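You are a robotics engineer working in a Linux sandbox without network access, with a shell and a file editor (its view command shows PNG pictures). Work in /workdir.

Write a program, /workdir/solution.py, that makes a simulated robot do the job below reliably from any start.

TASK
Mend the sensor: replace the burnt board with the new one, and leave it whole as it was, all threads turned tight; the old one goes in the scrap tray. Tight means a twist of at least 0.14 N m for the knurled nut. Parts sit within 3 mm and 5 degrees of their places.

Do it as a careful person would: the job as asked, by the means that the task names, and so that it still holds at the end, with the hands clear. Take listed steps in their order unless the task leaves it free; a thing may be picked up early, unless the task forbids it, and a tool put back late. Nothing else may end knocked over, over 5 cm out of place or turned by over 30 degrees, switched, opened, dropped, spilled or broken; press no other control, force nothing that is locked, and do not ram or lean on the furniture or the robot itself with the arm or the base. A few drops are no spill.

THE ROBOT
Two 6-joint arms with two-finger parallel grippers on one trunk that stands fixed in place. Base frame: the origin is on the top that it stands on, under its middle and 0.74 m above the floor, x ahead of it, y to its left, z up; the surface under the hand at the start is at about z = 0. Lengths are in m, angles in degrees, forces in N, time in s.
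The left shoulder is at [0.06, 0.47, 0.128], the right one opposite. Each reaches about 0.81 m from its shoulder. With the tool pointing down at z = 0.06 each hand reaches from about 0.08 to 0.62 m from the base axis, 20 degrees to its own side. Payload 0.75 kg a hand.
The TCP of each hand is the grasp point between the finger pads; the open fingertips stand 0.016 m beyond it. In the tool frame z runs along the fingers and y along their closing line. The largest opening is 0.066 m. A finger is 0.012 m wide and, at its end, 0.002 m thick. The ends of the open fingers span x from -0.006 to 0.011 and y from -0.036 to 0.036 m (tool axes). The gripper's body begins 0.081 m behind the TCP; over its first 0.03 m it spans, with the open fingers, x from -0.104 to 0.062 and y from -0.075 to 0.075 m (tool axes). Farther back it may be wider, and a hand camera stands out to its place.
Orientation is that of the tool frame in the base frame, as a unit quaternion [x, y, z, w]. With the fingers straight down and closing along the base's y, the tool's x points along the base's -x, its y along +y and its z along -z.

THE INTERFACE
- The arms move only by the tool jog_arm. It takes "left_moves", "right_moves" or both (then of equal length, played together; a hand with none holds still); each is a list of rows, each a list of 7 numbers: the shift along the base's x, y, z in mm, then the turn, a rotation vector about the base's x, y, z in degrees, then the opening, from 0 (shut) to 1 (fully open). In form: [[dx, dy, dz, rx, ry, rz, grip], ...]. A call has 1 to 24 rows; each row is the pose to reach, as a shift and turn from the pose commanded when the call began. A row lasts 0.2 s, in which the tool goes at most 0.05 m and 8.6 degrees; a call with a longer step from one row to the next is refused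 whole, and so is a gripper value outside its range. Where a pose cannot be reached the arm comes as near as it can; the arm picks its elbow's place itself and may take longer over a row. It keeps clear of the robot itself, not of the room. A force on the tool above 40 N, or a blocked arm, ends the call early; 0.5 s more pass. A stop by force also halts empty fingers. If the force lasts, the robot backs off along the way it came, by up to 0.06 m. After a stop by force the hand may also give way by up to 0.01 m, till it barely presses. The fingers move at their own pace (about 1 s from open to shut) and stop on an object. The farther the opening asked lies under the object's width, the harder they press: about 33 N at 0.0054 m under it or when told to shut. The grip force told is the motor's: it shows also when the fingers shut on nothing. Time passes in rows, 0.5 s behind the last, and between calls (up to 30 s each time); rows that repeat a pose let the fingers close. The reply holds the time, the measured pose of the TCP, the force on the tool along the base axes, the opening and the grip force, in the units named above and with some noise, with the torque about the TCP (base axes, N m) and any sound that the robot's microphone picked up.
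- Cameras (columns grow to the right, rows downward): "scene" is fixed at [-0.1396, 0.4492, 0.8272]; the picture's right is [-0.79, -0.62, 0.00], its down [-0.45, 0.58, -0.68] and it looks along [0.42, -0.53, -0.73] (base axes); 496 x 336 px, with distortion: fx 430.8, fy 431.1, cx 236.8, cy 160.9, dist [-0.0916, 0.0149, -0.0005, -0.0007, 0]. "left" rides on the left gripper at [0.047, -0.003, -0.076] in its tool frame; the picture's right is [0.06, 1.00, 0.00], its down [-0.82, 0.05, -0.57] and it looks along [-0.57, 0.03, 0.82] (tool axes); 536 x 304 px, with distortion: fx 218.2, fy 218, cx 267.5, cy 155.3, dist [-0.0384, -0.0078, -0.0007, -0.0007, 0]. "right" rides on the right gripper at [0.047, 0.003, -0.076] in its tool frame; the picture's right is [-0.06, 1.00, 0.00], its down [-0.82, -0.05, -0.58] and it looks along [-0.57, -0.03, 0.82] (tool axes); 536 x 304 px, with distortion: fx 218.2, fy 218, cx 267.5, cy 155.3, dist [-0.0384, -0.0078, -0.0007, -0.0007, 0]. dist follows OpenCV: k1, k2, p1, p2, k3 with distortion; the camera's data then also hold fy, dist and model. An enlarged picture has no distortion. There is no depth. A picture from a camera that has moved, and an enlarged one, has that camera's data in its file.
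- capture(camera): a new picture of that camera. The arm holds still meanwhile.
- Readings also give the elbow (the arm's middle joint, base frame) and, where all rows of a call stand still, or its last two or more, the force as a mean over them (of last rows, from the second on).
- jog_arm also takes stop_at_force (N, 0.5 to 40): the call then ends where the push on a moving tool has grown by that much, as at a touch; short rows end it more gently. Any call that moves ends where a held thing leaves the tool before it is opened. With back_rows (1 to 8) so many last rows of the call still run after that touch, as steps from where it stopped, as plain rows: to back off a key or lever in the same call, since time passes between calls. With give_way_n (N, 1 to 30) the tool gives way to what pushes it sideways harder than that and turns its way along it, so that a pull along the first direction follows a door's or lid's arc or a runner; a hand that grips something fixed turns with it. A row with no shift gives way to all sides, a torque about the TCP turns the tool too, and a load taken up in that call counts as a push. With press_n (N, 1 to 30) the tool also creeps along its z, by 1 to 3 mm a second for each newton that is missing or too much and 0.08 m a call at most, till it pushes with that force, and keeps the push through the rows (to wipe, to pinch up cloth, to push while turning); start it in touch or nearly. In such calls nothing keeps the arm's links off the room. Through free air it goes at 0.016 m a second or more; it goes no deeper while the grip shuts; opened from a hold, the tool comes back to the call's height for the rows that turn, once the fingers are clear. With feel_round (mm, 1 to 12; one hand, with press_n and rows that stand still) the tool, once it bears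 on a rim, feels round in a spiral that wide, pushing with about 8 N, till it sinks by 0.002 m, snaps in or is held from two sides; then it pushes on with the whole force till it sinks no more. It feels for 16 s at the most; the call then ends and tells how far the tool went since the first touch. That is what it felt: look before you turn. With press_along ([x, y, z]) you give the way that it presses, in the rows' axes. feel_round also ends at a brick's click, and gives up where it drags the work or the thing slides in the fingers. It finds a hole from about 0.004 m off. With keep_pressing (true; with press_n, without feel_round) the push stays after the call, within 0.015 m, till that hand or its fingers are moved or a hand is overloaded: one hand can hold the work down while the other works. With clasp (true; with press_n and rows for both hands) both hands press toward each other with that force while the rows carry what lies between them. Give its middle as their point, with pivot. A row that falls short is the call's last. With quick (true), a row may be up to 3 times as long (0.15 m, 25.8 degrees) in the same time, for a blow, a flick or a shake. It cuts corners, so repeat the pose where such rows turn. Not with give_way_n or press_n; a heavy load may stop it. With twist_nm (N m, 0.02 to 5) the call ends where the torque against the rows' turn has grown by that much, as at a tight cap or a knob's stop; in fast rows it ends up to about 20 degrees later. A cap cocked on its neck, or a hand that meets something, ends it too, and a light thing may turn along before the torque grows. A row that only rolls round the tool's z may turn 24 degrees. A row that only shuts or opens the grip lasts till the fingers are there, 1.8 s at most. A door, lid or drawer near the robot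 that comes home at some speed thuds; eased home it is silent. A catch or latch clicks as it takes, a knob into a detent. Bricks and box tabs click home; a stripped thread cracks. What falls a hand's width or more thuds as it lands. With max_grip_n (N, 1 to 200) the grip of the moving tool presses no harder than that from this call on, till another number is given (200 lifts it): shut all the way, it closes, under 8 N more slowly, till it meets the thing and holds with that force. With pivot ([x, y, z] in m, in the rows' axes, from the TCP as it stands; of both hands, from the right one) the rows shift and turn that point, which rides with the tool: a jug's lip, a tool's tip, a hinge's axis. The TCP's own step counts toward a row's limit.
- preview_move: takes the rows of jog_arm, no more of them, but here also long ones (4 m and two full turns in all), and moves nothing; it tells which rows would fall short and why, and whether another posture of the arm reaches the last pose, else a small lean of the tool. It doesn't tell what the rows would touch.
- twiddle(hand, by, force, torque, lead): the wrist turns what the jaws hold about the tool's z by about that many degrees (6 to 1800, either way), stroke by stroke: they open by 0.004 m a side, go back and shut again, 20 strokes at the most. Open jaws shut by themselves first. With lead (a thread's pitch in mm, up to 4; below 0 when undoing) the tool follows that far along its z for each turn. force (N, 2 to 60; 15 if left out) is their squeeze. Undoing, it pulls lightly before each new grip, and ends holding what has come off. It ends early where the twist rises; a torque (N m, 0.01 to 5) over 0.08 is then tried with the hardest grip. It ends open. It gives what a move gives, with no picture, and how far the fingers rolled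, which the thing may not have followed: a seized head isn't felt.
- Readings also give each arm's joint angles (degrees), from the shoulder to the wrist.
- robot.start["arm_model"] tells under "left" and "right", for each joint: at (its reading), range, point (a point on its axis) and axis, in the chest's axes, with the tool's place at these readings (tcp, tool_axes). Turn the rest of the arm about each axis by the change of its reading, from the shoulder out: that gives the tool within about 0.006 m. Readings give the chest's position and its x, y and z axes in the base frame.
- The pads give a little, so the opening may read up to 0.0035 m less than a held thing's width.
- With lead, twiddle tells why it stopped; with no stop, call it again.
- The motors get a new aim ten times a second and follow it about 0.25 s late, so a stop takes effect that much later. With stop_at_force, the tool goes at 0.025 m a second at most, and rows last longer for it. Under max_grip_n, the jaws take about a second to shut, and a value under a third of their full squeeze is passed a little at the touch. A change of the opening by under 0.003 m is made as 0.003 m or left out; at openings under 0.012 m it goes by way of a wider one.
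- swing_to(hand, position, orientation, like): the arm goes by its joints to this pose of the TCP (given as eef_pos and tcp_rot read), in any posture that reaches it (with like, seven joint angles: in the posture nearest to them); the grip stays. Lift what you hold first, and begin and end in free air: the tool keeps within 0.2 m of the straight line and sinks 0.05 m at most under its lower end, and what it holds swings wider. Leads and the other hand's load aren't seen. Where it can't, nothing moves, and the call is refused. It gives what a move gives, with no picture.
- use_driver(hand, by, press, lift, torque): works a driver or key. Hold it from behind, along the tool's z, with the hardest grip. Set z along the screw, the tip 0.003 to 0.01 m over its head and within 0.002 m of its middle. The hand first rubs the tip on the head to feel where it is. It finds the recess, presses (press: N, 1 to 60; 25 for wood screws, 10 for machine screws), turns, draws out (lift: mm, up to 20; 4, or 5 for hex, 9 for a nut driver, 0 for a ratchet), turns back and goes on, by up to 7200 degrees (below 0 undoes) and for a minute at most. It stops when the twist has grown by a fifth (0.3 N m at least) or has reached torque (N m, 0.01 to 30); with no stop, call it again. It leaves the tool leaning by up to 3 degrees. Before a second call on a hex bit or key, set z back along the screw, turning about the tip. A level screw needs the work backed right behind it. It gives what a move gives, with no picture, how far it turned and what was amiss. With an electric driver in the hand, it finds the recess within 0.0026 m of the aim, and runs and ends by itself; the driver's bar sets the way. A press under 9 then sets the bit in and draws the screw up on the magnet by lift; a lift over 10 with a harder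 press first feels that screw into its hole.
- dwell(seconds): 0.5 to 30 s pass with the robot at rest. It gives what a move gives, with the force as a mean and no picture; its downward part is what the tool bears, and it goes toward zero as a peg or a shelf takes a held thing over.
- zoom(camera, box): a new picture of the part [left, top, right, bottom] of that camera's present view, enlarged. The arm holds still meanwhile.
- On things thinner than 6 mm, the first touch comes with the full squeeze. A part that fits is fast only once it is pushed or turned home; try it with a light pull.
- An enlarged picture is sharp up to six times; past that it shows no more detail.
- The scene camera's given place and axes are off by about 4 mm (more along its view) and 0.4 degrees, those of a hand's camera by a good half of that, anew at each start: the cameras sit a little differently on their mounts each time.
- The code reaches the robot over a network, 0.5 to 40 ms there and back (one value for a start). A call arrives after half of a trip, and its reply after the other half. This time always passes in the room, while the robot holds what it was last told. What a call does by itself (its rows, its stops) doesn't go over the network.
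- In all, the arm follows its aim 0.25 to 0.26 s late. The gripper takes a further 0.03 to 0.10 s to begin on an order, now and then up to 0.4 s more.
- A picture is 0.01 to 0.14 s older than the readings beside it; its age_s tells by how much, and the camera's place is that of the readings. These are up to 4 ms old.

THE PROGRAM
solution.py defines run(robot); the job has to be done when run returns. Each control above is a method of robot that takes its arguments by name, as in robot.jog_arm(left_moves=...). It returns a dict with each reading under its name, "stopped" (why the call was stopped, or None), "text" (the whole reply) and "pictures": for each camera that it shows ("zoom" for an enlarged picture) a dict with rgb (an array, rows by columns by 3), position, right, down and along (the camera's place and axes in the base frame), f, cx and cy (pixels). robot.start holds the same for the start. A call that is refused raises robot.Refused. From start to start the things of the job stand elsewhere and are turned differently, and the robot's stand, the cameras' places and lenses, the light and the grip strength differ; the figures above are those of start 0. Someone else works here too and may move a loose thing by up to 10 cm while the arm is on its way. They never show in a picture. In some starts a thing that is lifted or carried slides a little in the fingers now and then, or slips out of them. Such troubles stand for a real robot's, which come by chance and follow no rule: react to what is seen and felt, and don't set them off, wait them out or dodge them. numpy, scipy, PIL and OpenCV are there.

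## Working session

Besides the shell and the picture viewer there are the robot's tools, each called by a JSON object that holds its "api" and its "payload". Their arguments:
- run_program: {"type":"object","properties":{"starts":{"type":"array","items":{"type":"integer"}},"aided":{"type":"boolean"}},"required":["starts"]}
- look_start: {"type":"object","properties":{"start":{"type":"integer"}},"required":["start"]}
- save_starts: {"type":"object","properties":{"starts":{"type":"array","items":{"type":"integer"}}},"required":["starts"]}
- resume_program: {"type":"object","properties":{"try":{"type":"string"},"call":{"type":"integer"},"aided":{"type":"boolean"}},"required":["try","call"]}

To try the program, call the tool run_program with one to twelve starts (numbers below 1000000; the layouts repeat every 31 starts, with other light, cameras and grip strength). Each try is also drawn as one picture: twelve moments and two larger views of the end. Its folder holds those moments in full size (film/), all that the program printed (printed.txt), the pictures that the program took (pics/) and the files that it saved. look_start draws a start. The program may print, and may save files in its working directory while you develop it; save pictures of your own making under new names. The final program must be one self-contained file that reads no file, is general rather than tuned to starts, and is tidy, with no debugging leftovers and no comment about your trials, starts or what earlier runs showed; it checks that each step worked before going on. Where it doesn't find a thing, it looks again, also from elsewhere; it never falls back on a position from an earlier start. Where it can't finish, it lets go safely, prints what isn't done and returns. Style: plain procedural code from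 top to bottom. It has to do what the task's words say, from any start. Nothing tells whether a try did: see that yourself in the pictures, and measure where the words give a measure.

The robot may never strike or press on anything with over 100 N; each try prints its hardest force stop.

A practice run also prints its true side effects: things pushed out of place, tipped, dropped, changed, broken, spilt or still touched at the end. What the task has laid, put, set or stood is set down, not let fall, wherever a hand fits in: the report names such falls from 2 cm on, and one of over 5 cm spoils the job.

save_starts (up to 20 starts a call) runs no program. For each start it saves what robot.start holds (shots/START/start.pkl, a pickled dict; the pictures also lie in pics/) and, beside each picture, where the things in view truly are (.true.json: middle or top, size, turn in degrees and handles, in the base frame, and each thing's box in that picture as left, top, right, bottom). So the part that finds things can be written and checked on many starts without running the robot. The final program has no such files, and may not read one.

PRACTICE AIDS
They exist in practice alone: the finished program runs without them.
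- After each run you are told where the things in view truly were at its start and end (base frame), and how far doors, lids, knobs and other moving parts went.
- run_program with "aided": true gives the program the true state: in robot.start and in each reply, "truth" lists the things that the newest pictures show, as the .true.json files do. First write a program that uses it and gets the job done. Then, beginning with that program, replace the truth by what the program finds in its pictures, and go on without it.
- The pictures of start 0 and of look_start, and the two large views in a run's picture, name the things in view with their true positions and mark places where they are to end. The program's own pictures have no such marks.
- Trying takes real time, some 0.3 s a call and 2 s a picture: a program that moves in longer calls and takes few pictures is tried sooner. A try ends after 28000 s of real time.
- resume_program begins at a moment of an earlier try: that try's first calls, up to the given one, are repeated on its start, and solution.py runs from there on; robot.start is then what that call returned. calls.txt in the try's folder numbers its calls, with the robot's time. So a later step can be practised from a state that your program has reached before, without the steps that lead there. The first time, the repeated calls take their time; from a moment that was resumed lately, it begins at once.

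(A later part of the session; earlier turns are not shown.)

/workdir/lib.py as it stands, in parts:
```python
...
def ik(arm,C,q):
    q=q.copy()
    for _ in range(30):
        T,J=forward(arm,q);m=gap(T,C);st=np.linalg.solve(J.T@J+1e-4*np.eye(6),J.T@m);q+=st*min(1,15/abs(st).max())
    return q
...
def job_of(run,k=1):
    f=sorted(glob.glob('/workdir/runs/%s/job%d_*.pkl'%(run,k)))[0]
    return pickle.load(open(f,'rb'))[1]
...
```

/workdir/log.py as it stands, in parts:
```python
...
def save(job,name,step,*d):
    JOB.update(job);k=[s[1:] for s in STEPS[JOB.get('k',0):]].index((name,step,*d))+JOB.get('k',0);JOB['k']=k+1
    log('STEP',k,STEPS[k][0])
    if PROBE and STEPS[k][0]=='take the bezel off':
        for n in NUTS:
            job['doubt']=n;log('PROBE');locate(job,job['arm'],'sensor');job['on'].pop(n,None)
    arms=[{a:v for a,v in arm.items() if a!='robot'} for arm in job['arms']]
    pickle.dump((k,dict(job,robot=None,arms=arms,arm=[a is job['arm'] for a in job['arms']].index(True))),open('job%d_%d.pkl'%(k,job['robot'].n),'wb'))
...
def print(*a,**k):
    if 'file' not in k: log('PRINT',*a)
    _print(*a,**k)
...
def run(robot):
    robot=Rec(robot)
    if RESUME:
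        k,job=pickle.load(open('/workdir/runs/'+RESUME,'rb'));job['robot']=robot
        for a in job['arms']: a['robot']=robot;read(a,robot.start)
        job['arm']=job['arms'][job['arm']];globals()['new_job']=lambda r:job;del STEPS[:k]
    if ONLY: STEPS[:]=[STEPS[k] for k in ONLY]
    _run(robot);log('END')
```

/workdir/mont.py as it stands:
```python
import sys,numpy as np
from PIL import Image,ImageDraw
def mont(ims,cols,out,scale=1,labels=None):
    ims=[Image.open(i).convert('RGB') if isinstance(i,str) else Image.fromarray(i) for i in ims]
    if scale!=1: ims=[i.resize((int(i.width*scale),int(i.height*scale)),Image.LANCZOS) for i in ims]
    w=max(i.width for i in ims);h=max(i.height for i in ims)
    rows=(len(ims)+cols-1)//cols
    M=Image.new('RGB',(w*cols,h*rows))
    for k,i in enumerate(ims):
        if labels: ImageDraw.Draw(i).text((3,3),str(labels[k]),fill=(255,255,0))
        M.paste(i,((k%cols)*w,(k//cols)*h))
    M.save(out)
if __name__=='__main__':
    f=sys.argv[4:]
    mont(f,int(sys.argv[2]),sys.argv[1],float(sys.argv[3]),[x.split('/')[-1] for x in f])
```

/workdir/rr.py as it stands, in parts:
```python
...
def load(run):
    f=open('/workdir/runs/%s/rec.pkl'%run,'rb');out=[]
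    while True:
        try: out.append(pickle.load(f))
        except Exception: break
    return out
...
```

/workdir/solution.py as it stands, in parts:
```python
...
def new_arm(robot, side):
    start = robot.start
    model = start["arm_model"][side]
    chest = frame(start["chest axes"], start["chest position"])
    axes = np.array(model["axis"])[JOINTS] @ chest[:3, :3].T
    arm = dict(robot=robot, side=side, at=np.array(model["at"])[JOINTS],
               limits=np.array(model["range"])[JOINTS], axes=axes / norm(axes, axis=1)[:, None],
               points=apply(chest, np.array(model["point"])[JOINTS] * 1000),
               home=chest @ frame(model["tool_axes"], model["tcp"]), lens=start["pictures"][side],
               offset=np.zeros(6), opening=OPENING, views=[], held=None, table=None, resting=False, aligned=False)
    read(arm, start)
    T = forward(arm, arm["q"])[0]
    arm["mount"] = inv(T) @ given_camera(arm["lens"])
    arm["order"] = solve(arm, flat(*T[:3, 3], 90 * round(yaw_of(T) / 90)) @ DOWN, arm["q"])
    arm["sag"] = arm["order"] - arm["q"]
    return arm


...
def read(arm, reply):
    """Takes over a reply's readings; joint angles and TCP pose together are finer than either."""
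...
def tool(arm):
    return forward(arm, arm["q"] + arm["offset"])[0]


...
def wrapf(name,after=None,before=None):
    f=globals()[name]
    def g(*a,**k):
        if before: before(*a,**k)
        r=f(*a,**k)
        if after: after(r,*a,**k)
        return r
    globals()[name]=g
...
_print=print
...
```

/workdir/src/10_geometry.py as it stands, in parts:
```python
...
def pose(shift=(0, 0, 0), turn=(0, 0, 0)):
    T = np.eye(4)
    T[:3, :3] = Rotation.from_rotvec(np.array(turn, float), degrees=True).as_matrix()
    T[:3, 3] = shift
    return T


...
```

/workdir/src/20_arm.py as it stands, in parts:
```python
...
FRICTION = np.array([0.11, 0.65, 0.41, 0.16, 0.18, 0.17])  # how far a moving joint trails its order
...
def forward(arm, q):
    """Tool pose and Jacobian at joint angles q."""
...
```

View /workdir/m.png

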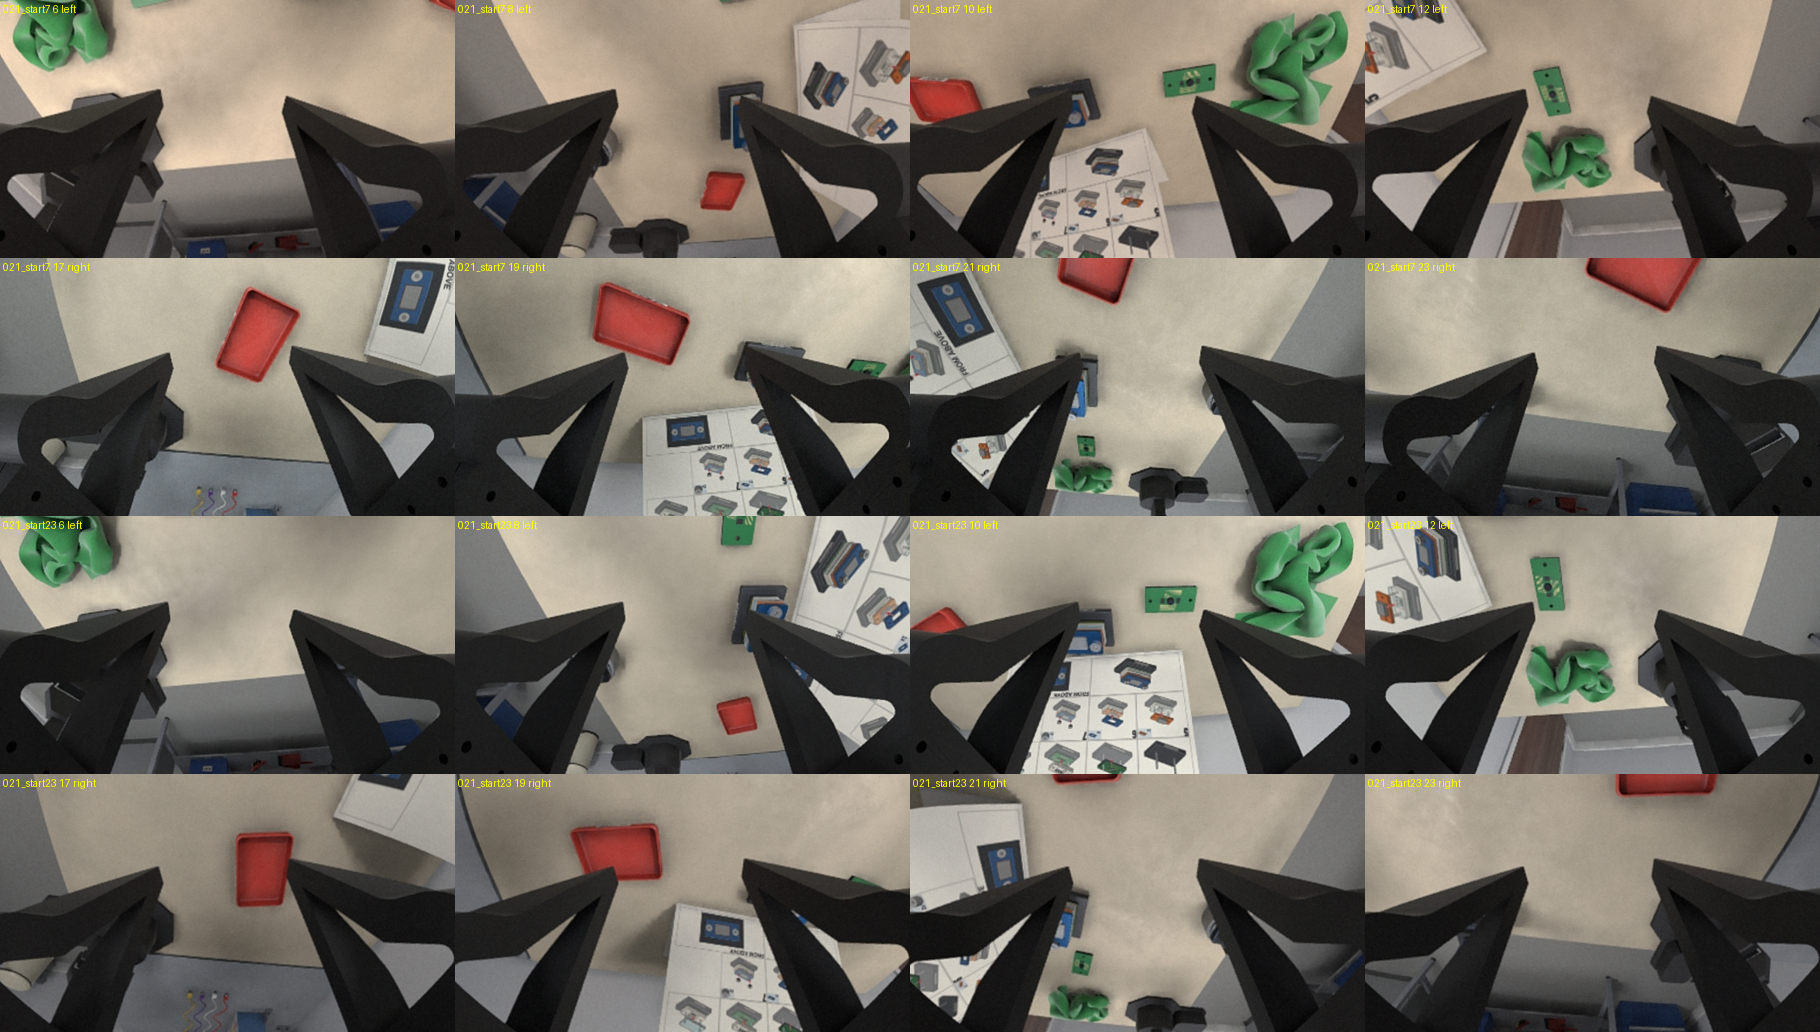

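```bash
cd /workdir/runs; for s in 3 1; do echo == $s; grep -B5 "fingers met" 021_start$s/log.txt | grep -v " rec " | cut -c1-150 | tail -22; done; echo == 5; grep -B14 "does not come to rest" 021_start5/log.txt | cut -c1-190;  echo == 13; grep -B14 "does not come to rest" 021_start13/log.txt | cut -c1-190
```

```text
== 3
[300 390]   go z78 (0.5 -0.8 7.8 -0.9 -0.2 0.0) F(0.0 -1.8 4.0) Tz0.04 w32.1 
[300 390] PRINT Trying again: the fingers met something on their way down
--
[322 411]  watch far nut True 71.6 (229.0 21.1 0.9 71.0) [(223, 21, 0, -109.0, 0)] [0, 73]
[325 413]   settle True (-1.2 -0.2 0.7 -0.7 -0.8 -0.1)
[326 415]   go z78 (-2.3 -2.4 9.8 -1.3 -0.1 -0.3) F(0.8 -1.7 3.6) Tz-0.02 w32.1 
[326 415] PRINT Trying again: the fingers met something on their way down
--
[346 435]  watch far nut True 72.5 (229.1 20.6 0.3 70.7) [(223, 21, 0, -109.0, 0)] [0, 73]
[349 438]   settle True (-0.5 0.5 1.6 -0.3 -1.3 -0.1)
[350 439]   go z78 (0.1 -0.0 7.6 -0.7 -0.2 0.0) F(0.3 -0.7 3.6) Tz-0.02 w32.1 
[350 439] PRINT Trying again: the fingers met something on their way down
--
[370 459]  watch far nut True 72.4 (228.8 20.8 0.6 70.9) [(223, 21, 0, -109.0, 0)] [0, 73]
[372 461]   settle True (0.1 0.7 -0.2 -0.4 -1.3 -0.1)
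[373 462]   go z78 (0.4 -1.0 6.3 -0.8 -0.5 -0.0) F(-0.2 -2.7 3.5) Tz0.01 w32.1 
[373 462] PRINT Trying again: the fingers met something on their way down
--
[963 1122]  watch far nut True 74.3 (227.5 23.9 -0.6 74.3) [(221, 24, 0, -106.0, 0)] [67, 73]
[965 1124]   settle True (1.1 0.1 3.4 -0.9 1.0 0.1)
[966 1125]   go z77 (1.5 -0.4 4.8 -0.6 0.0 0.1) F(1.0 -1.6 3.6) Tz0.00 w32.4 
[966 1125] PRINT Trying again: the fingers met something on their way down
== 1
[762 864]  watch far nut True 71.7 (230.4 68.0 1.7 104.8) [(226, 65, 0, -74.0, 0)] [67, 73]
[765 866]   settle True (1.1 0.4 -1.5 -1.0 0.9 0.1)
[766 867]   go z79 (1.7 -1.5 6.6 -1.0 -0.2 0.1) F(0.4 -1.2 2.7) Tz0.00 w32.0 
[766 867] PRINT Trying again: the fingers met something on their way down
== 5
[472 588]   settle True (-0.2 -1.2 2.2 -0.3 0.2 -0.4)
[473 590]   go z2 (1.0 -0.4 1.3 0.2 -0.3 0.1) F(1.7 1.0 3.7) Tz-0.01 w66.0 
[474 591]   settle True (0.5 -0.5 0.2 0.2 -0.3 0.1)
[476 593]   shut gel carrier (190.9 -233.3 17.6) F(1.5 0.7 0.6) Tz-0.06 w42.8 
[477 595]   go z17 (0.4 0.3 0.8 0.3 -0.2 -0.1) F(0.1 -0.5 -6.6) Tz0.05 w42.8 
[480 597]    rec 0.74 n346 (1.7 1.5 2.3 0.4 -1.1 -0.7) tilt 1.2
[480 597]  glanced sensor
[483 599]    rec 0.93 n225 (-0.2 0.0 1.5 0.1 -0.6 0.2) tilt 0.5
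[483 599]   grasp True (-2.7 0.0 -17.1 -0.3 -1.2 0.1) [(145, -43, 94, -116.0, 0)] [(143, -44, 0, -116.0, 0)]
[486 602]   settle True (-0.3 -0.2 -1.1 -0.1 -0.0 -0.1)
[487 604]   go z73 (-0.5 -0.3 -0.1 0.0 -0.1 -0.1) F(0.0 0.7 2.9) Tz-0.03 w42.8 
[488 604]    rec 0.85 n225 (-0.0 -0.0 -0.0 0.0 0.0 0.0) tilt 0.1
[488 604]   grasp True (-2.7 0.0 -17.2 -0.3 -1.1 0.1) [(144, -44, 70, -115.0, 1)] [(143, -44, 0, -116.0, 0)]
[489 606]   go z45 (-0.7 -0.0 8.0 0.3 -0.2 0.0) F(-0.9 -2.7 19.1) Tz-0.06 w42.8 
[489 606] PRINT Trying again: the gel carrier does not come to rest on its seat
== 13
[752 938]   settle True (1.2 -0.3 3.1 0.2 -0.1 -0.1)
[753 939]   go z1 (-0.2 1.6 1.3 -0.1 -0.2 -0.4) F(0.9 0.6 2.7) Tz-0.05 w66.0 
[758 943]   settle True (0.2 -0.7 0.1 -0.6 -0.2 0.1)
[760 946]   shut bezel (149.4 -183.6 18.3) F(-0.6 0.1 -0.2) Tz-0.05 w49.2 
[761 947]   go z17 (-0.3 -0.8 0.5 -0.3 0.0 0.1) F(-0.1 0.0 -5.4) Tz0.01 w49.2 
[764 951]    rec 0.76 n275 (-0.4 -0.9 -1.0 -0.2 0.3 -0.1) tilt 0.3
[764 951]  glanced sensor
[766 952]    rec 0.89 n371 (0.4 0.2 0.4 -0.0 -0.5 -0.2) tilt 0.3
[766 952]   grasp True (-3.1 0.2 -18.7 -0.4 -0.1 -0.3) [(287, -73, 94, -45.0, 0)] [(288, -71, 0, -45.0, 0)]
[769 955]   settle True (0.4 -0.0 0.1 -0.3 -0.2 0.1)
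[770 957]   go z77 (1.0 0.9 2.0 -0.1 -0.1 0.0) F(0.5 1.0 2.3) Tz-0.04 w49.2 
[771 957]    rec 0.89 n371 (-0.0 -0.0 0.1 -0.1 -0.1 -0.0) tilt 0.3
[771 957]   grasp True (-3.1 0.1 -18.6 -0.5 -0.2 -0.3) [(289, -71, 76, -45.0, 0)] [(288, -71, 0, -45.0, 0)]
[772 959]   go z57 (1.4 0.8 15.0 0.5 -0.3 -0.1) F(-2.9 -3.8 21.8) Tz-0.14 w49.2 
[772 959] PRINT Trying again: the bezel does not come to rest on its seat
```

```bash
cd /workdir/runs; echo == 5; awk '/STEP 14 /,0' 021_start5/log.txt | sed -n '1,/PRINT/p' | grep -v " rec " | cut -c1-190; echo == 13;  awk '/STEP 14 /,0' 021_start13/log.txt | sed -n '1,/PRINT/p' | head -60| cut -c1-190 | grep -v cand
```

```text
== 5
[695 837] STEP 14 screw the far nut on
[700 843]  located right far nut (210.2 -141.3 -1.7 -114.3) [(159, -11, 67, 144.0, 0), (209, -140, 0, -160.0, 0)]  6
[702 845]   settle True (0.2 -0.1 2.7 -0.0 -0.3 -0.1)
[703 847]   go z3 (0.2 0.3 1.2 -0.2 -0.2 -0.1) F(1.0 1.0 3.9) Tz0.04 w41.8 
[704 847]   settle True (-0.4 0.6 -0.1 -0.1 -0.1 0.6)
[706 849]   shut far nut (210.4 -141.6 19.6) F(-1.3 -3.6 0.0) Tz-0.06 w18.9 
[707 851]   go z19 (0.8 1.6 0.4 -0.0 -0.0 -0.2) F(1.0 -0.3 -5.5) Tz0.00 w18.9 
[709 852]  glanced sensor
[710 854]   go z102 (0.5 0.5 -8.0 -1.1 0.1 -0.1) F(0.3 1.2 3.6) Tz0.02 w18.9 
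[711 854]   grasp True (-1.1 0.2 -20.1 -0.1 1.4 -0.6) [(159, -11, 67, 144.0, 0), (126, -79, 90, -161.0, 1)] [(143, -45, 0, -116.0, 0)]
[716 858]   settle True (0.3 0.2 -0.4 0.5 -0.1 0.0)
[717 859]   go z79 (-1.0 -1.5 6.8 0.7 0.2 0.0) F(-0.6 -0.8 16.2) Tz0.01 w18.9 
[718 859]   grasp True (-1.0 0.2 -19.9 -0.0 1.6 -0.6) [(159, -11, 67, 144.0, 0), (124, -81, 82, -161.0, 1)] [(143, -45, 0, -116.0, 0)]
[719 861]   go z98 (-0.1 -1.7 1.2 -0.0 0.0 -0.0) F(0.9 1.3 -5.0) Tz-0.04 w18.9 
[721 862]   grasp True (-1.0 0.2 -19.8 0.0 1.8 -0.6) [(159, -11, 67, 144.0, 0), (125, -82, 99, -161.0, 1)] [(143, -45, 0, -116.0, 0)]
[729 868]   settle True (0.2 -0.2 -0.3 -0.1 0.0 0.1)
[730 870]   go z79 (0.4 2.6 6.6 1.0 -0.2 0.1) F(0.0 0.9 17.1) Tz0.05 w18.9 
[731 870]   grasp True (-0.9 0.2 -19.8 0.1 1.2 -0.6) [(159, -11, 67, 144.0, 0), (125, -77, 82, -161.0, 1)] [(143, -45, 0, -116.0, 0)]
[732 871]   go z97 (0.7 3.1 -0.6 0.3 -0.0 -0.0) F(-0.3 1.0 -6.2) Tz0.00 w18.9 
[734 872]   grasp True (-1.0 0.2 -19.8 0.2 1.6 -0.6) [(159, -11, 67, 144.0, 0), (126, -77, 98, -161.0, 1)] [(143, -45, 0, -116.0, 0)]
[736 874]   settle True (0.5 -0.3 0.1 -0.2 -0.3 -0.2)
[737 876]   go z79 (0.4 0.3 6.8 0.4 -0.2 -0.2) F(1.1 0.0 16.4) Tz0.03 w18.9 
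[738 876]   grasp True (-1.0 0.2 -19.9 0.2 1.4 -0.6) [(159, -11, 67, 144.0, 0), (125, -81, 82, -162.0, 1)] [(143, -45, 0, -116.0, 0)]
[739 878]   go z98 (0.2 -0.2 0.1 -0.2 0.3 0.2) F(0.2 -0.1 -6.4) Tz0.01 w18.9 
[741 878]   grasp True (-0.9 0.2 -19.8 0.1 1.4 -0.6) [(159, -11, 67, 144.0, 0), (126, -79, 98, -162.0, 1)] [(143, -45, 0, -116.0, 0)]
[743 880]   settle True (-0.1 -0.4 0.3 -0.0 0.1 0.1)
[744 882]   go z79 (0.9 2.5 6.3 0.7 -0.2 -0.0) F(0.6 -0.3 16.9) Tz0.00 w18.9 
[745 882]   grasp True (-0.6 0.2 -19.8 0.5 -1.2 -0.7) [(159, -11, 67, 144.0, 0), (126, -76, 81, -161.0, 4)] [(143, -45, 0, -116.0, 0)]
[746 884]   go z97 (0.3 1.6 -0.9 0.1 -0.0 0.0) F(0.2 -0.6 -6.3) Tz-0.01 w18.9 
[748 884]   grasp True (-0.5 0.3 -19.9 0.6 -2.1 -0.7) [(159, -11, 67, 144.0, 0), (127, -78, 97, -161.0, 2)] [(143, -45, 0, -116.0, 0)]
[749 886]   settle True (0.1 -0.3 1.4 0.1 -0.1 -0.1)
[750 888]   go z79 (-1.2 0.2 6.5 0.9 -0.1 0.3) F(0.8 -1.2 16.0) Tz-0.01 w18.9 
[751 888]   grasp True (-0.4 0.3 -19.8 0.6 -2.3 -0.7) [(159, -11, 67, 144.0, 0), (125, -81, 82, -161.0, 1)] [(143, -45, 0, -116.0, 0)]
[752 890]   go z97 (-0.6 -1.2 0.1 -0.0 0.0 -0.1) F(0.2 0.2 -5.6) Tz-0.02 w18.9 
[754 890]   grasp True (-0.5 0.3 -19.8 0.6 -2.2 -0.7) [(159, -11, 67, 144.0, 0), (123, -80, 98, -161.0, 1)] [(143, -45, 0, -116.0, 0)]
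[756 892]   settle True (-0.1 0.1 0.7 -0.1 -0.2 0.4)
[757 894]   go z79 (-0.5 1.1 6.6 0.4 -0.2 0.0) F(0.2 -1.2 18.0) Tz-0.01 w18.9 
[758 894]   grasp True (-0.5 0.3 -19.8 0.6 -2.3 -0.7) [(159, -11, 67, 144.0, 0), (123, -78, 82, -161.0, 1)] [(143, -45, 0, -116.0, 0)]
[759 896]   go z97 (0.1 -0.3 -0.5 -0.1 0.2 -0.1) F(-0.5 1.1 -5.2) Tz-0.03 w18.9 
[759 896] PRINT Trying again: the far nut does not go onto the studs
== 13
[1005 1225] STEP 14 screw the far nut on
[1007 1230]   go z110 (-2.3 1.0 6.8 0.6 1.7 0.4) F(3.0 5.1 -0.4) Tz0.02 w66.0 
[1008 1230]    rec 0.99 n96 (0.3 -0.3 -0.7 0.1 0.7 -0.0) tilt 0.7
[1010 1232]    rec 0.97 n94 (-0.7 1.4 0.2 0.0 0.5 0.0) tilt 0.5
[1010 1232]  located right far nut (259.2 -181.2 -0.6 -124.5) [(260, -44, 67, -59.0, 0), (256, -183, 0, -88.0, 0)]  6
[1012 1233]   settle True (0.0 0.4 2.7 0.0 -0.2 0.5)
[1013 1235]   go z4 (-0.2 0.2 0.5 0.3 -0.2 -0.1) F(0.6 0.7 3.2) Tz0.05 w42.0 
[1013 1235]   settle True (-0.2 0.2 0.5 0.3 -0.2 -0.1)
[1015 1237]   shut far nut (259.4 -180.2 20.7) F(0.8 1.9 -0.6) Tz-0.08 w18.4 
[1016 1238]   go z20 (1.0 1.2 1.7 0.5 -0.2 -0.2) F(-0.2 0.1 -6.4) Tz0.07 w18.4 
[1019 1243]    rec 0.79 n356 (-0.9 -0.7 -1.0 -0.1 0.2 0.6) tilt 0.2
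[1019 1243]  glanced sensor
[1021 1244]    rec 1.05 n67 (-0.8 0.2 0.5 0.2 1.9 0.0) tilt 1.3
[1021 1244]   grasp True (0.4 0.2 -20.7 0.1 1.2 -0.2) [(260, -44, 67, -59.0, 0), (310, -96, 96, -10.0, 1)] [(287, -71, 0, -45.0, 0)]
[1023 1247]   settle True (0.4 -0.1 0.3 0.2 0.4 0.2)
[1024 1248]   go z78 (2.3 -0.4 8.3 0.6 -0.6 0.0) F(-0.3 -0.1 17.3) Tz-0.04 w18.4 
[1025 1248]    rec 0.99 n67 (0.1 -0.0 0.1 0.0 0.0 -0.0) tilt 0.8
[1025 1248]   grasp True (0.5 0.2 -20.6 0.1 1.2 -0.2) [(260, -44, 67, -59.0, 0), (316, -99, 82, -10.0, 2)] [(287, -71, 0, -45.0, 0)]
[1026 1250]   go z98 (1.0 1.5 -2.2 -0.1 -0.3 0.2) F(-0.1 0.6 -4.9) Tz0.00 w18.4 
[1028 1251]    rec 1.00 n68 (-0.1 0.0 -0.1 0.1 0.2 0.0) tilt 0.6
[1028 1251]   grasp True (0.4 0.2 -20.6 0.2 1.4 -0.2) [(260, -44, 67, -59.0, 0), (316, -98, 96, -10.0, 2)] [(287, -71, 0, -45.0, 0)]
[1037 1258]   settle False (-1.1 -0.2 0.2 0.0 0.1 0.1)
[1038 1260]   go z78 (0.1 0.9 0.9 0.0 -0.0 0.1) F(1.2 1.3 3.3) Tz-0.03 w18.4 
[1039 1260]    rec 0.90 n67 (0.2 0.0 0.1 0.1 -0.4 0.0) tilt 0.4
[1039 1260]   grasp True (0.6 0.2 -20.6 0.3 1.1 -0.2) [(260, -44, 67, -59.0, 0), (314, -98, 74, -11.0, 2)] [(287, -71, 0, -45.0, 0)]
[1040 1261]   go z72 (0.5 0.6 5.4 -0.0 -0.4 0.1) F(0.3 1.8 14.5) Tz-0.04 w18.4 
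[1045 1266]    rec 0.78 n702 (1.2 -0.5 -0.1 -0.7 -0.8 0.1) tilt 1.0
[1045 1266]    rec 0.82 n743 (1.2 -0.3 -0.1 0.1 -0.8 0.2) tilt 0.8
[1047 1268]    rec 0.78 n698 (-1.0 0.0 0.2 -0.7 0.3 -0.2) tilt 0.7
[1047 1268]    rec 0.80 n725 (-1.0 0.0 0.3 -0.6 0.3 -0.2) tilt 0.7
[1049 1268]    rec 0.80 n560 (0.3 -1.1 -0.1 -0.7 0.1 -0.1) tilt 0.7
[1049 1268]    rec 0.39 n94 (0.0 -0.1 2.5 -0.0 0.0 -0.0) tilt 0.7
[1049 1268]  watch far nut False 0.0 (289.6 -69.3 0.1 133.6) [(287, -71, 0, -45.0, 0)] [67, 73]
[1049 1268]  located right sensor (289.6 -69.3 0.1 133.6) [(287, -71, 0, -45.0, 0)] {'near nut': np.float64(67.2)} 6
[1052 1273]    rec 0.22 n97 (5.7 -12.1 -0.8 -0.0 0.1 0.0) tilt 0.1
[1052 1273]      colour -> 0.19
[1056 1277]    rec 0.46 n96 (-2.2 -11.5 -2.2 0.2 0.0 -0.0) tilt 0.2
[1056 1277]      colour -> 0.19
[1058 1279]    rec 0.31 n96 (15.2 -11.8 -0.1 -0.0 -0.2 0.0) tilt 0.2
[1058 1279]      colour -> 0.31
[1060 1285]   go z255 (4.8 4.2 0.0 -0.8 -2.3 -0.6) F(-6.0 -8.8 -7.1) Tz0.07 w66.0 
[1070 1297]    rec 0.53 n94 (11.3 19.1 1.6 0.0 0.3 -0.0) tilt 0.3
[1070 1297]      colour -> 0.22
[1072 1299]    rec 0.16 n96 (11.5 -9.6 -0.6 0.2 0.1 0.0) tilt 0.2
[1072 1299]      colour -> 0.16
[1074 1302]    rec 0.51 n95 (3.7 7.3 -0.2 -0.2 0.2 0.0) tilt 0.3
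[1074 1302]      colour -> 0.21
[1075 1304]   go z265 (4.4 4.3 -4.0 0.1 0.8 -0.6) F(-3.4 -0.5 -3.9) Tz0.05 w66.0 
```

```bash
cd /workdir; cp -r src old/src_021; ls runs/021_start3 | head -30; cat v10.py; cat > replay.py <<'E'
# usage: replay(run, jobfile, srcfile, hooks) re-executes the dev build against recorded replies
import sys,pickle,rr,cv2,os,numpy as np
class Done(Exception): pass
class Replay:
    class Refused(Exception): pass
    def __init__(s,run,first,last):
        s.R=rr.load(run);s.k=first;s.last=last;s.start=s.fix(s.R[first][2])
    def fix(s,rep):
        rep=dict(rep);rep['pictures']={k:dict(v,rgb=cv2.imdecode(v['rgb'],1)) for k,v in rep.get('pictures',{}).items()};return rep
    def __getattr__(s,name):
        def call(**kw):
            s.k+=1
            if s.k>s.last: raise Done()
            n,kw0,rep=s.R[s.k]
            assert n==name,(s.k,n,name)
            if isinstance(rep,str): raise s.Refused(rep)
            return s.fix(rep)
        return call
def replay(run,jobfile,last,extra=''):
    first=int(jobfile.split('_')[1]);src=open('/workdir/runs/%s/solution.py'%run).read() if os.path.exists('/workdir/runs/%s/solution.py'%run) else open('/workdir/solution.py').read()
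    os.makedirs('/workdir/tmp/rp',exist_ok=True);os.chdir('/workdir/tmp/rp')
    g={'FIRST':first};exec(src,g);g['RESUME']='%s/%s.pkl'%(run,jobfile);exec(extra,g)
    try: g['run'](Replay(run,first,last))
    except Done: pass
    return g
E
cat > t3.py <<'E'
from replay import *
replay('021_start3','job2_143',301,'''
def pa(r,arm,orders,*a,**k):
    n=FIRST+JOB['robot'].n
    if n>=289 or 146<n<154: _print(n,len(orders),'q',arm['q'].round(2),'ord-q',(arm['order']-arm['q']).round(2),'sag',arm['sag'].round(2),tool(arm)[:3,3].round(1),arm['force'])
wrapf('play',pa)
''')
E
time python3 t3.py
```

```text
calls.txt
film
film.png
job0_0.pkl
job10_679.pkl
job11_715.pkl
job12_745.pkl
job13_778.pkl
job14_923.pkl
job15_1045.pkl
job1_54.pkl
job2_143.pkl
job3_491.pkl
job4_518.pkl
job5_539.pkl
job6_561.pkl
job7_585.pkl
job8_615.pkl
job9_649.pkl
log.txt
pics
printed.txt
rec.pkl
solution.py
from lib import *
import sys
run,base,a,b=sys.argv[1],sys.argv[2],int(sys.argv[3]),int(sys.argv[4])
job=pickle.load(open('/workdir/runs/'+base,'rb'))[1]
for n,(name,kw,rep) in enumerate(rr.load(run)):
    if name!='jog_arm' or isinstance(rep,str): continue
    arm=job['arms']['right_moves' in kw];rows=np.array(kw[arm['side']+'_moves'])
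    C=forward(arm,arm['order'])[0]
    for r in rows:
        G=pose(r[:3]+C[:3,3])@pose(turn=r[3:6])@pose(-C[:3,3])@C
        arm['order']=ik(arm,G,arm['order'])
    read(arm,rep)
    if rep['stopped']: arm['order']=arm['q']
    if a<=n<=b: print(n,len(rows),'o',arm['order'],'o-q',arm['order']-arm['q'],tool(arm)[:3,3].round(1),arm['force'],np.array(rep[arm['side']+'_torque']),'w%.0f'%arm['width'])Traceback (most recent call last):
  File "/workdir/t3.py", line 2, in <module>
    replay('021_start3','job2_143',301,'''
    ~~~~~~^^^^^^^^^^^^^^^^^^^^^^^^^^^^^^^^
    def pa(r,arm,orders,*a,**k):
    ^^^^^^^^^^^^^^^^^^^^^^^^^^^^
    ...<2 lines>...
    wrapf('play',pa)
    ^^^^^^^^^^^^^^^^
    ''')
    ^^^^
  File "/workdir/replay.py", line 23, in replay
    try: g['run'](Replay(run,first,last))
         ~~~~~~~~^^^^^^^^^^^^^^^^^^^^^^^^
  File "<string>", line 1484, in run
  File "<string>", line 149, in read
KeyError: 'left_joint angles'

real	0m0.866s
user	0m0.702s
sys	0m0.089s
```

```bash
cd /workdir; sed -i "s/for a in job\['arms'\]: a\['robot'\]=robot;read(a,robot.start)/for a in job['arms']: a['robot']=robot/" log.py; sed -i "s/    os.makedirs/    src=src.replace(';read(a,robot.start)','');os.makedirs/" replay.py; time python3 t3.py
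```

```text
149 1 q [ 67.21  23.92  78.22   1.19  80.64 -45.6 ] ord-q [ 0.34 -1.4  -0.13 -0.27 -1.25  0.62] sag [ 0.21 -0.5   0.53 -0.08 -1.56  0.86] [237.1  37.4 117.7] [ 1.2 -2.5 -3.5]
150 2 q [ 72.16  32.28  64.06   1.11  85.68 -45.5 ] ord-q [-0.05  0.44 -0.93 -0.19 -0.58  0.19] sag [ 0.21 -0.5   0.28 -0.08 -1.43  0.86] [211.8 -16.1 119.4] [-4.4 11.2 -1.7]
151 1 q [ 71.59  32.92  64.36   1.21  84.75 -46.1 ] ord-q [-0.07  0.3   0.05  0.03 -0.83  0.37] sag [-0.16 -0.21 -0.52 -0.08 -0.76  0.44] [216.9 -16.5 112.1] [-0.6  3.2  1.3]
152 7 q [  71.59   33.39   64.21    1.01   85.33 -164.29] ord-q [-0.07 -0.17  0.2   0.23 -1.41 -0.34] sag [ 0.04 -0.35 -0.52 -0.08 -0.76  0.44] [217.1 -14.8 108.7] [0.5 0.9 0.6]
Trying again: the hand was stopped in turning the far nut
290 2 q [ 67.27  22.48  81.07   1.31  78.39 -42.7 ] ord-q [ 0.31 -1.06  3.31 -0.45 -4.06  0.63] sag [ 0.19 -2.42  3.53 -0.15 -4.03  0.49] [234.4  41.6 114.7] [-0.1 -1.8  3. ]
293 1 q [ 67.3   22.51  80.26   1.31  79.38 -42.69] ord-q [ 0.28 -2.66  2.5  -0.31 -3.62  0.62] sag [ 0.2  -1.71  2.9  -0.15 -3.88  0.46] [234.3  41.3 118.6] [-0.1 -0.1 -4.9]
294 2 q [ 71.82  33.07  63.81   1.21  85.46 -42.7 ] ord-q [ 0.03 -1.37  2.59 -0.35 -3.65  0.29] sag [ 0.2  -1.71  2.91 -0.15 -3.88  0.46] [214.8 -16.9 113.6] [-4.3 11.2 -2. ]
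295 7 q [  72.28   33.36   64.5    -0.51   83.57 -163.8 ] ord-q [-0.43 -1.65  1.9   1.37 -1.76 -0.9 ] sag [-0.08 -2.02  3.   -0.15 -3.83  0.46] [217.7 -19.8 107.6] [  4.5 -11.6   1.7]
297 1 q [  72.18   32.22   64.73   -0.42   83.42 -164.22] ord-q [-0.75 -2.34  2.16  1.61 -1.82 -0.5 ] sag [-0.08 -2.02  3.   -0.15 -3.83  0.46] [218.2 -19.6 116.6] [  2.6 -10.5  -2.1]
298 1 q [  72.02   31.9    66.43    0.2    83.74 -164.21] ord-q [-0.64 -0.69  1.62  1.35 -1.18 -0.51] sag [-0.58 -1.69  2.78  1.37 -2.09 -0.33] [215.2 -12.  110.4] [ 0.8 -3.2  1.9]
299 1 q [  71.98   31.91   66.12    0.4    83.32 -164.41] ord-q [-0.69 -0.7   1.06  1.44 -1.81 -0.42] sag [-0.58 -1.66  1.21  1.37 -1.45 -0.33] [215.6 -14.7 111.9] [-2.   8.6 -2.1]
300 4 q [  71.54   32.46   67.19    1.31   81.5  -165.09] ord-q [-0.61 -0.2   1.74  1.4  -1.61 -0.42] sag [-0.58 -1.66  1.21  1.37 -1.45 -0.33] [216.8 -16.  101.6] [ 0.  -1.8  4. ]
Trying again: the fingers met something on their way down
301 1 q [  71.52   32.51   67.18    1.4    81.49 -165.1 ] ord-q [-0.56 -1.71  1.22  1.29 -1.43 -0.33] sag [-0.58 -1.66  1.21  1.37 -1.45 -0.33] [216.8 -16.1 101.2] [ 0.1 -1.2 -4.4]
real	0m6.571s
user	0m5.768s
sys	0m0.336s
```

```bash
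cd /workdir; cat > t4.py <<'E'
from lib import *
import sys
from PIL import Image,ImageDraw
runs=sys.argv[1:]
W,H=1500,130
im=Image.new('RGB',(W,H*4*len(runs)),'white');d=ImageDraw.Draw(im)
for r,run in enumerate(runs):
    job=job_of(run,0);R=rr.load(run);cnt=[0,0];rows_=[]
    for n,(name,kw,rep) in enumerate(R):
        if name!='jog_arm' or isinstance(rep,str): continue
        s='right_moves' in kw;arm=job['arms'][s];rows=np.array(kw[arm['side']+'_moves']);cnt[s]+=1
        C=forward(arm,arm['order'])[0]
        for row in rows:
            G=pose(row[:3]+C[:3,3])@pose(turn=row[3:6])@pose(-C[:3,3])@C
            arm['order']=ik(arm,G,arm['order'])
        read(arm,rep)
        if rep['stopped']: arm['order']=arm['q']
        rows_.append((n,s,arm['order']-arm['q'],bool(rep['stopped']),arm['q'][5]))
    main=cnt[1]>cnt[0]
    for i,j in enumerate((1,2,3,4)):
        y0=(r*4+i)*H+H/2
        for v in (-4,-2,0,2,4): d.line((0,y0-v*13,W,y0-v*13),fill='black' if v==0 else (220,220,220))
        d.text((2,y0-H/2),'%s j%d'%(run,j),fill='black')
        for n,s,e,st,w in rows_:
            if s!=main: continue
            x=n*W/len(R)
            if st: d.line((x,y0-H/2,x,y0+H/2),fill=(255,200,200))
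            d.ellipse((x-1.5,y0-e[j]*13-1.5,x+1.5,y0-e[j]*13+1.5),fill='red' if abs(w)>110 else 'blue')
im.save('m.png')
E
python3 t4.py 021_start3 021_start1
```

```text
(no output)
```

View /workdir/m.png

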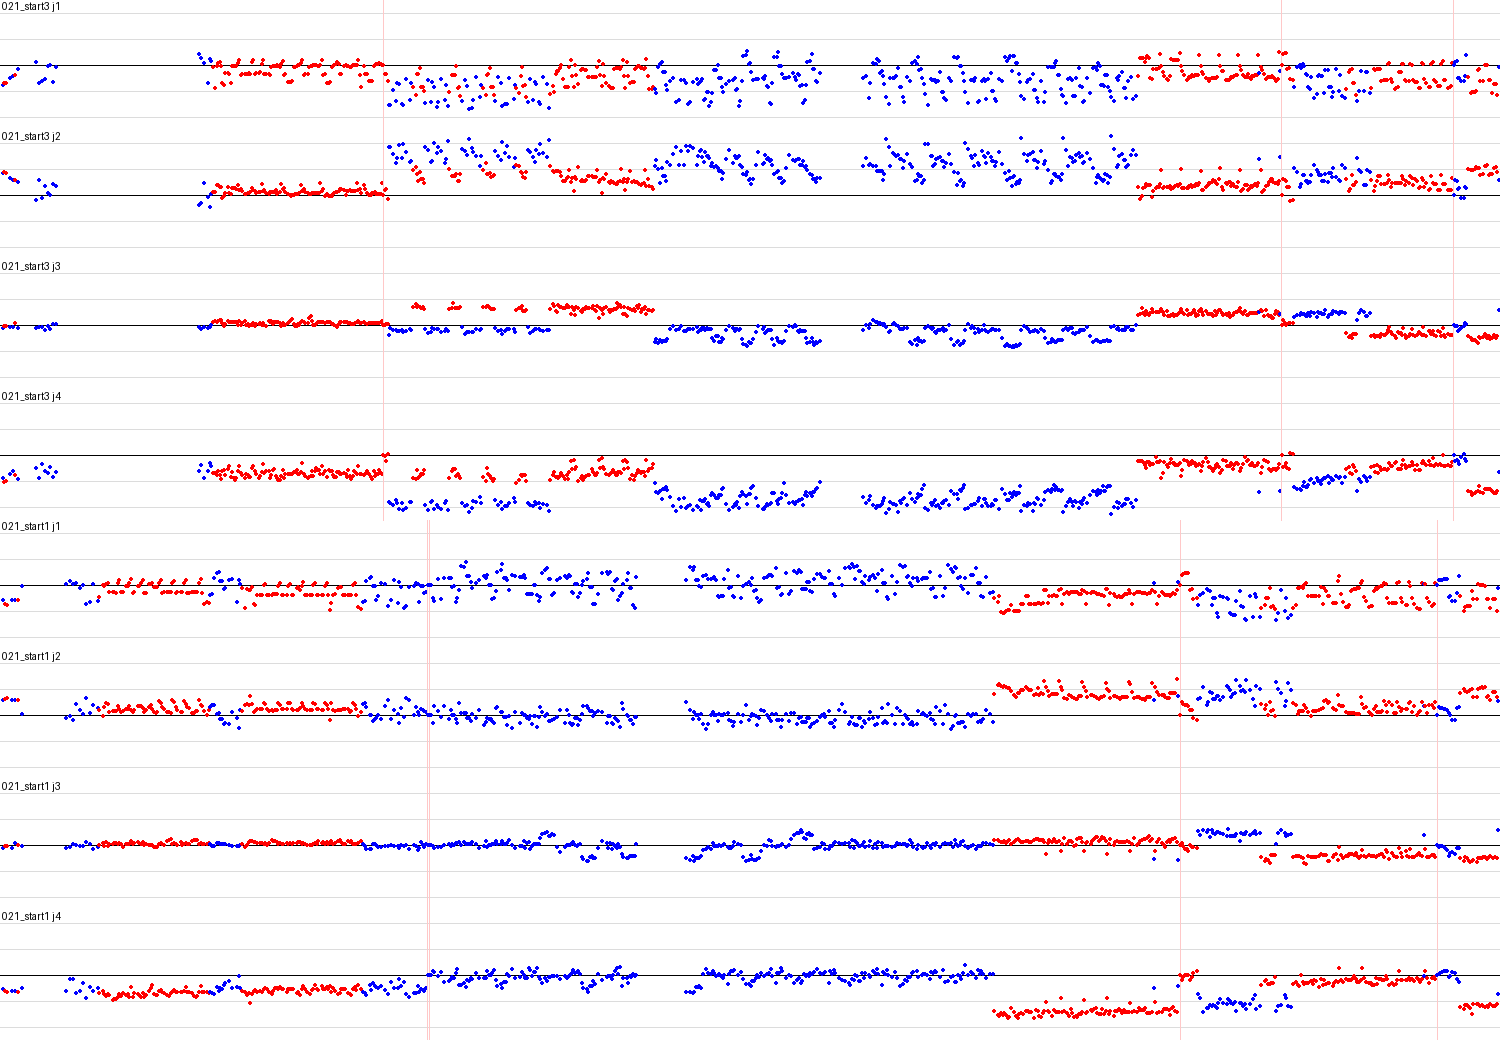

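```bash
cd /workdir; cat > t5.py <<'E'
from lib import *
import sys
for run in ['021_start%d'%s for s in (1,3,5,13,23,26,29)]:
    job=job_of(run,0);R=rr.load(run);seg={0:[],1:[]};out=[]
    for n,(name,kw,rep) in enumerate(R):
        if name!='jog_arm' or isinstance(rep,str): continue
        s=int('right_moves' in kw);arm=job['arms'][s];rows=np.array(kw[arm['side']+'_moves'])
        C=forward(arm,arm['order'])[0];before=arm['order']-arm['q']
        for row in rows:
            G=pose(row[:3]+C[:3,3])@pose(turn=row[3:6])@pose(-C[:3,3])@C
            arm['order']=ik(arm,G,arm['order'])
        read(arm,rep)
        if not seg[s]: seg[s].append(dict(n=0,txt='start',data=[],before=before*0,T=forward(arm,arm['q']),true=np.zeros(6)))
        if rep['stopped']:
            seg[s].append(dict(n=n,txt=rep['stopped'][26:60],data=[],before=before,T=forward(arm,arm['q']),kept=arm['order']-arm['q']))
            arm['order']=arm['q']
        else: seg[s][-1]['data'].append((arm['order']-arm['q'],)+forward(arm,arm['q']))
    s=int(sum(len(g['data']) for g in seg[1])>sum(len(g['data']) for g in seg[0]))
    print(run)
    sag=np.median([d[0] for d in seg[s][0]['data']],0)
    for g in seg[s]:
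        if len(g['data'])<40: continue
        # true order = model order + J^-1 (shift, R m); true order - q = sag
        A=[];b=[]
        for e,T,J in g['data']:
            M=np.eye(6);M[3:,3:]=T[:3,:3];A.append(inv(J)@M);b.append(sag-e)
        W=np.diag(1/FRICTION);x=np.linalg.lstsq(np.vstack([W@a for a in A]),np.concatenate([W@v for v in b]),rcond=None)[0]
        T,J=g['T'];M=np.eye(6);M[3:,3:]=T[:3,:3]
        print('  ',g['n'],g['txt'],len(g['data']),'true-q at stop',(inv(J)@M@x).round(1),'sag',sag.round(1),'model before',g['before'].round(1))
E
python3 t5.py
```

```text
021_start1
   0 start 180 true-q at stop [-0.1 -0.   0.1  0.1  0.1 -0.1] sag [ 0.  -0.5  0.4  0.1 -1.3  0.2] model before [-0. -0.  0.  0. -0.  0.]
   259 d): the held thing left the tool;  344 true-q at stop [-0.  -0.6  0.7  0.1 -1.3  0.1] sag [ 0.  -0.5  0.4  0.1 -1.3  0.2] model before [0. 0. 0. 0. 0. 0.]
   712 d): the torque grew by the amount  131 true-q at stop [-0.  -0.1  0.3  0.2 -1.3  1.4] sag [ 0.  -0.5  0.4  0.1 -1.3  0.2] model before [ 0.8  0.3  1.4 -1.2 -0.9  0.3]
021_start3
   0 start 132 true-q at stop [-0.1  0.   0.1  0.1 -0.1 -0.1] sag [-0.  -0.1  0.2  0.1 -1.4  0.2] model before [-0. -0.  0.  0. -0.  0.]
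   274 nd): the held thing left the tool; 487 true-q at stop [-0.1 -0.3  0.3 -0.  -1.2 -0. ] sag [-0.  -0.1  0.2  0.1 -1.4  0.2] model before [-0.1  0.   0.9  0.3 -1.4  0.3]
   916 d): the torque grew by the amount  101 true-q at stop [ 0.   0.3 -0.1  0.  -1.1  1. ] sag [-0.  -0.1  0.2  0.1 -1.4  0.2] model before [-0.3 -0.4  2.9  0.9 -2.8 -1.7]
021_start5
   0 start 489 true-q at stop [ 0.  -0.1  0.  -0.  -0.2 -0. ] sag [ 0.  -0.4  0.3  0.1 -1.   0.1] model before [-0. -0.  0.  0. -0.  0.]
   685 and): the torque grew by the amoun 189 true-q at stop [ 0.  -0.7  0.3 -0.  -0.8 -1.2] sag [ 0.  -0.4  0.3  0.1 -1.   0.1] model before [ 0.2  0.2  1.3 -0.2 -1.2  0.4]
021_start13
   0 start 372 true-q at stop [-0.2 -0.1  0.1  0.1 -0.1 -0.1] sag [-0.1 -0.3 -0.2 -0.  -0.7  0. ] model before [-0. -0.  0.  0. -0. -0.]
   588 nd): the held thing left the tool; 168 true-q at stop [-0.1 -0.9  0.1  0.  -0.8  0. ] sag [-0.1 -0.3 -0.2 -0.  -0.7  0. ] model before [ 0.1 -1.8 -0.7 -0.2 -0.2  0.1]
   802 nd): the held thing left the tool; 160 true-q at stop [-0.1 -0.2 -0.2 -0.1 -0.6  0. ] sag [-0.1 -0.3 -0.2 -0.  -0.7  0. ] model before [-0.1 -0.3 -0.8  0.6  0.1 -0.4]
   994 and): the torque grew by the amoun 203 true-q at stop [-0.1 -0.5 -0.2 -0.1 -0.4 -1.1] sag [-0.1 -0.3 -0.2 -0.  -0.7  0. ] model before [ 0.  -0.6  2.7 -0.2 -3.   0.2]
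021_start23
   0 start 309 true-q at stop [-0.1  0.   0.2  0.2 -0.1 -0.2] sag [-0.  -0.7  0.6  0.2 -1.7  0.2] model before [-0. -0.  0.  0. -0.  0.]
   419 d): the held thing left the tool;  88 true-q at stop [-0.  -0.7  0.7  0.1 -1.4  0.1] sag [-0.  -0.7  0.6  0.2 -1.7  0.2] model before [-0.1 -0.3  1.6  0.1 -1.5  0.4]
   534 d): the held thing left the tool;  98 true-q at stop [-0.  -0.7  0.9  0.  -1.8  0.2] sag [-0.  -0.7  0.6  0.2 -1.7  0.2] model before [ 0.1 -1.3 -0.1 -0.5 -0.1  0.3]
021_start26
   0 start 377 true-q at stop [-0.  -0.   0.  -0.   0.  -0.1] sag [-0.1  0.  -0.2  0.  -0.6 -0.1] model before [-0. -0.  0.  0. -0.  0.]
   532 nd): the held thing left the tool; 147 true-q at stop [ 0.1  0.1 -0.1 -0.1 -0.7  0.1] sag [-0.1  0.  -0.2  0.  -0.6 -0.1] model before [-0.7 -0.2 -1.1 -0.1 -0.2 -0.3]
   712 and): the torque grew by the amoun 116 true-q at stop [-0.2 -0.3 -0.1  0.1 -0.6 -1.6] sag [-0.1  0.  -0.2  0.  -0.6 -0.1] model before [ 0.4 -0.1  1.9 -0.1 -1.5  0.4]
021_start29
   0 start 162 true-q at stop [-0.1  0.   0.1  0.1  0.  -0.1] sag [ 0.  -0.5  0.4  0.1 -1.1  0.1] model before [-0. -0.  0.  0. -0.  0.]
   228 nd): the held thing left the tool; 199 true-q at stop [ 0.1 -0.6  0.4 -0.1 -1.4  0.3] sag [ 0.  -0.5  0.4  0.1 -1.1  0.1] model before [ 0.1 -0.   0.8  0.2 -1.  -0.1]
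```

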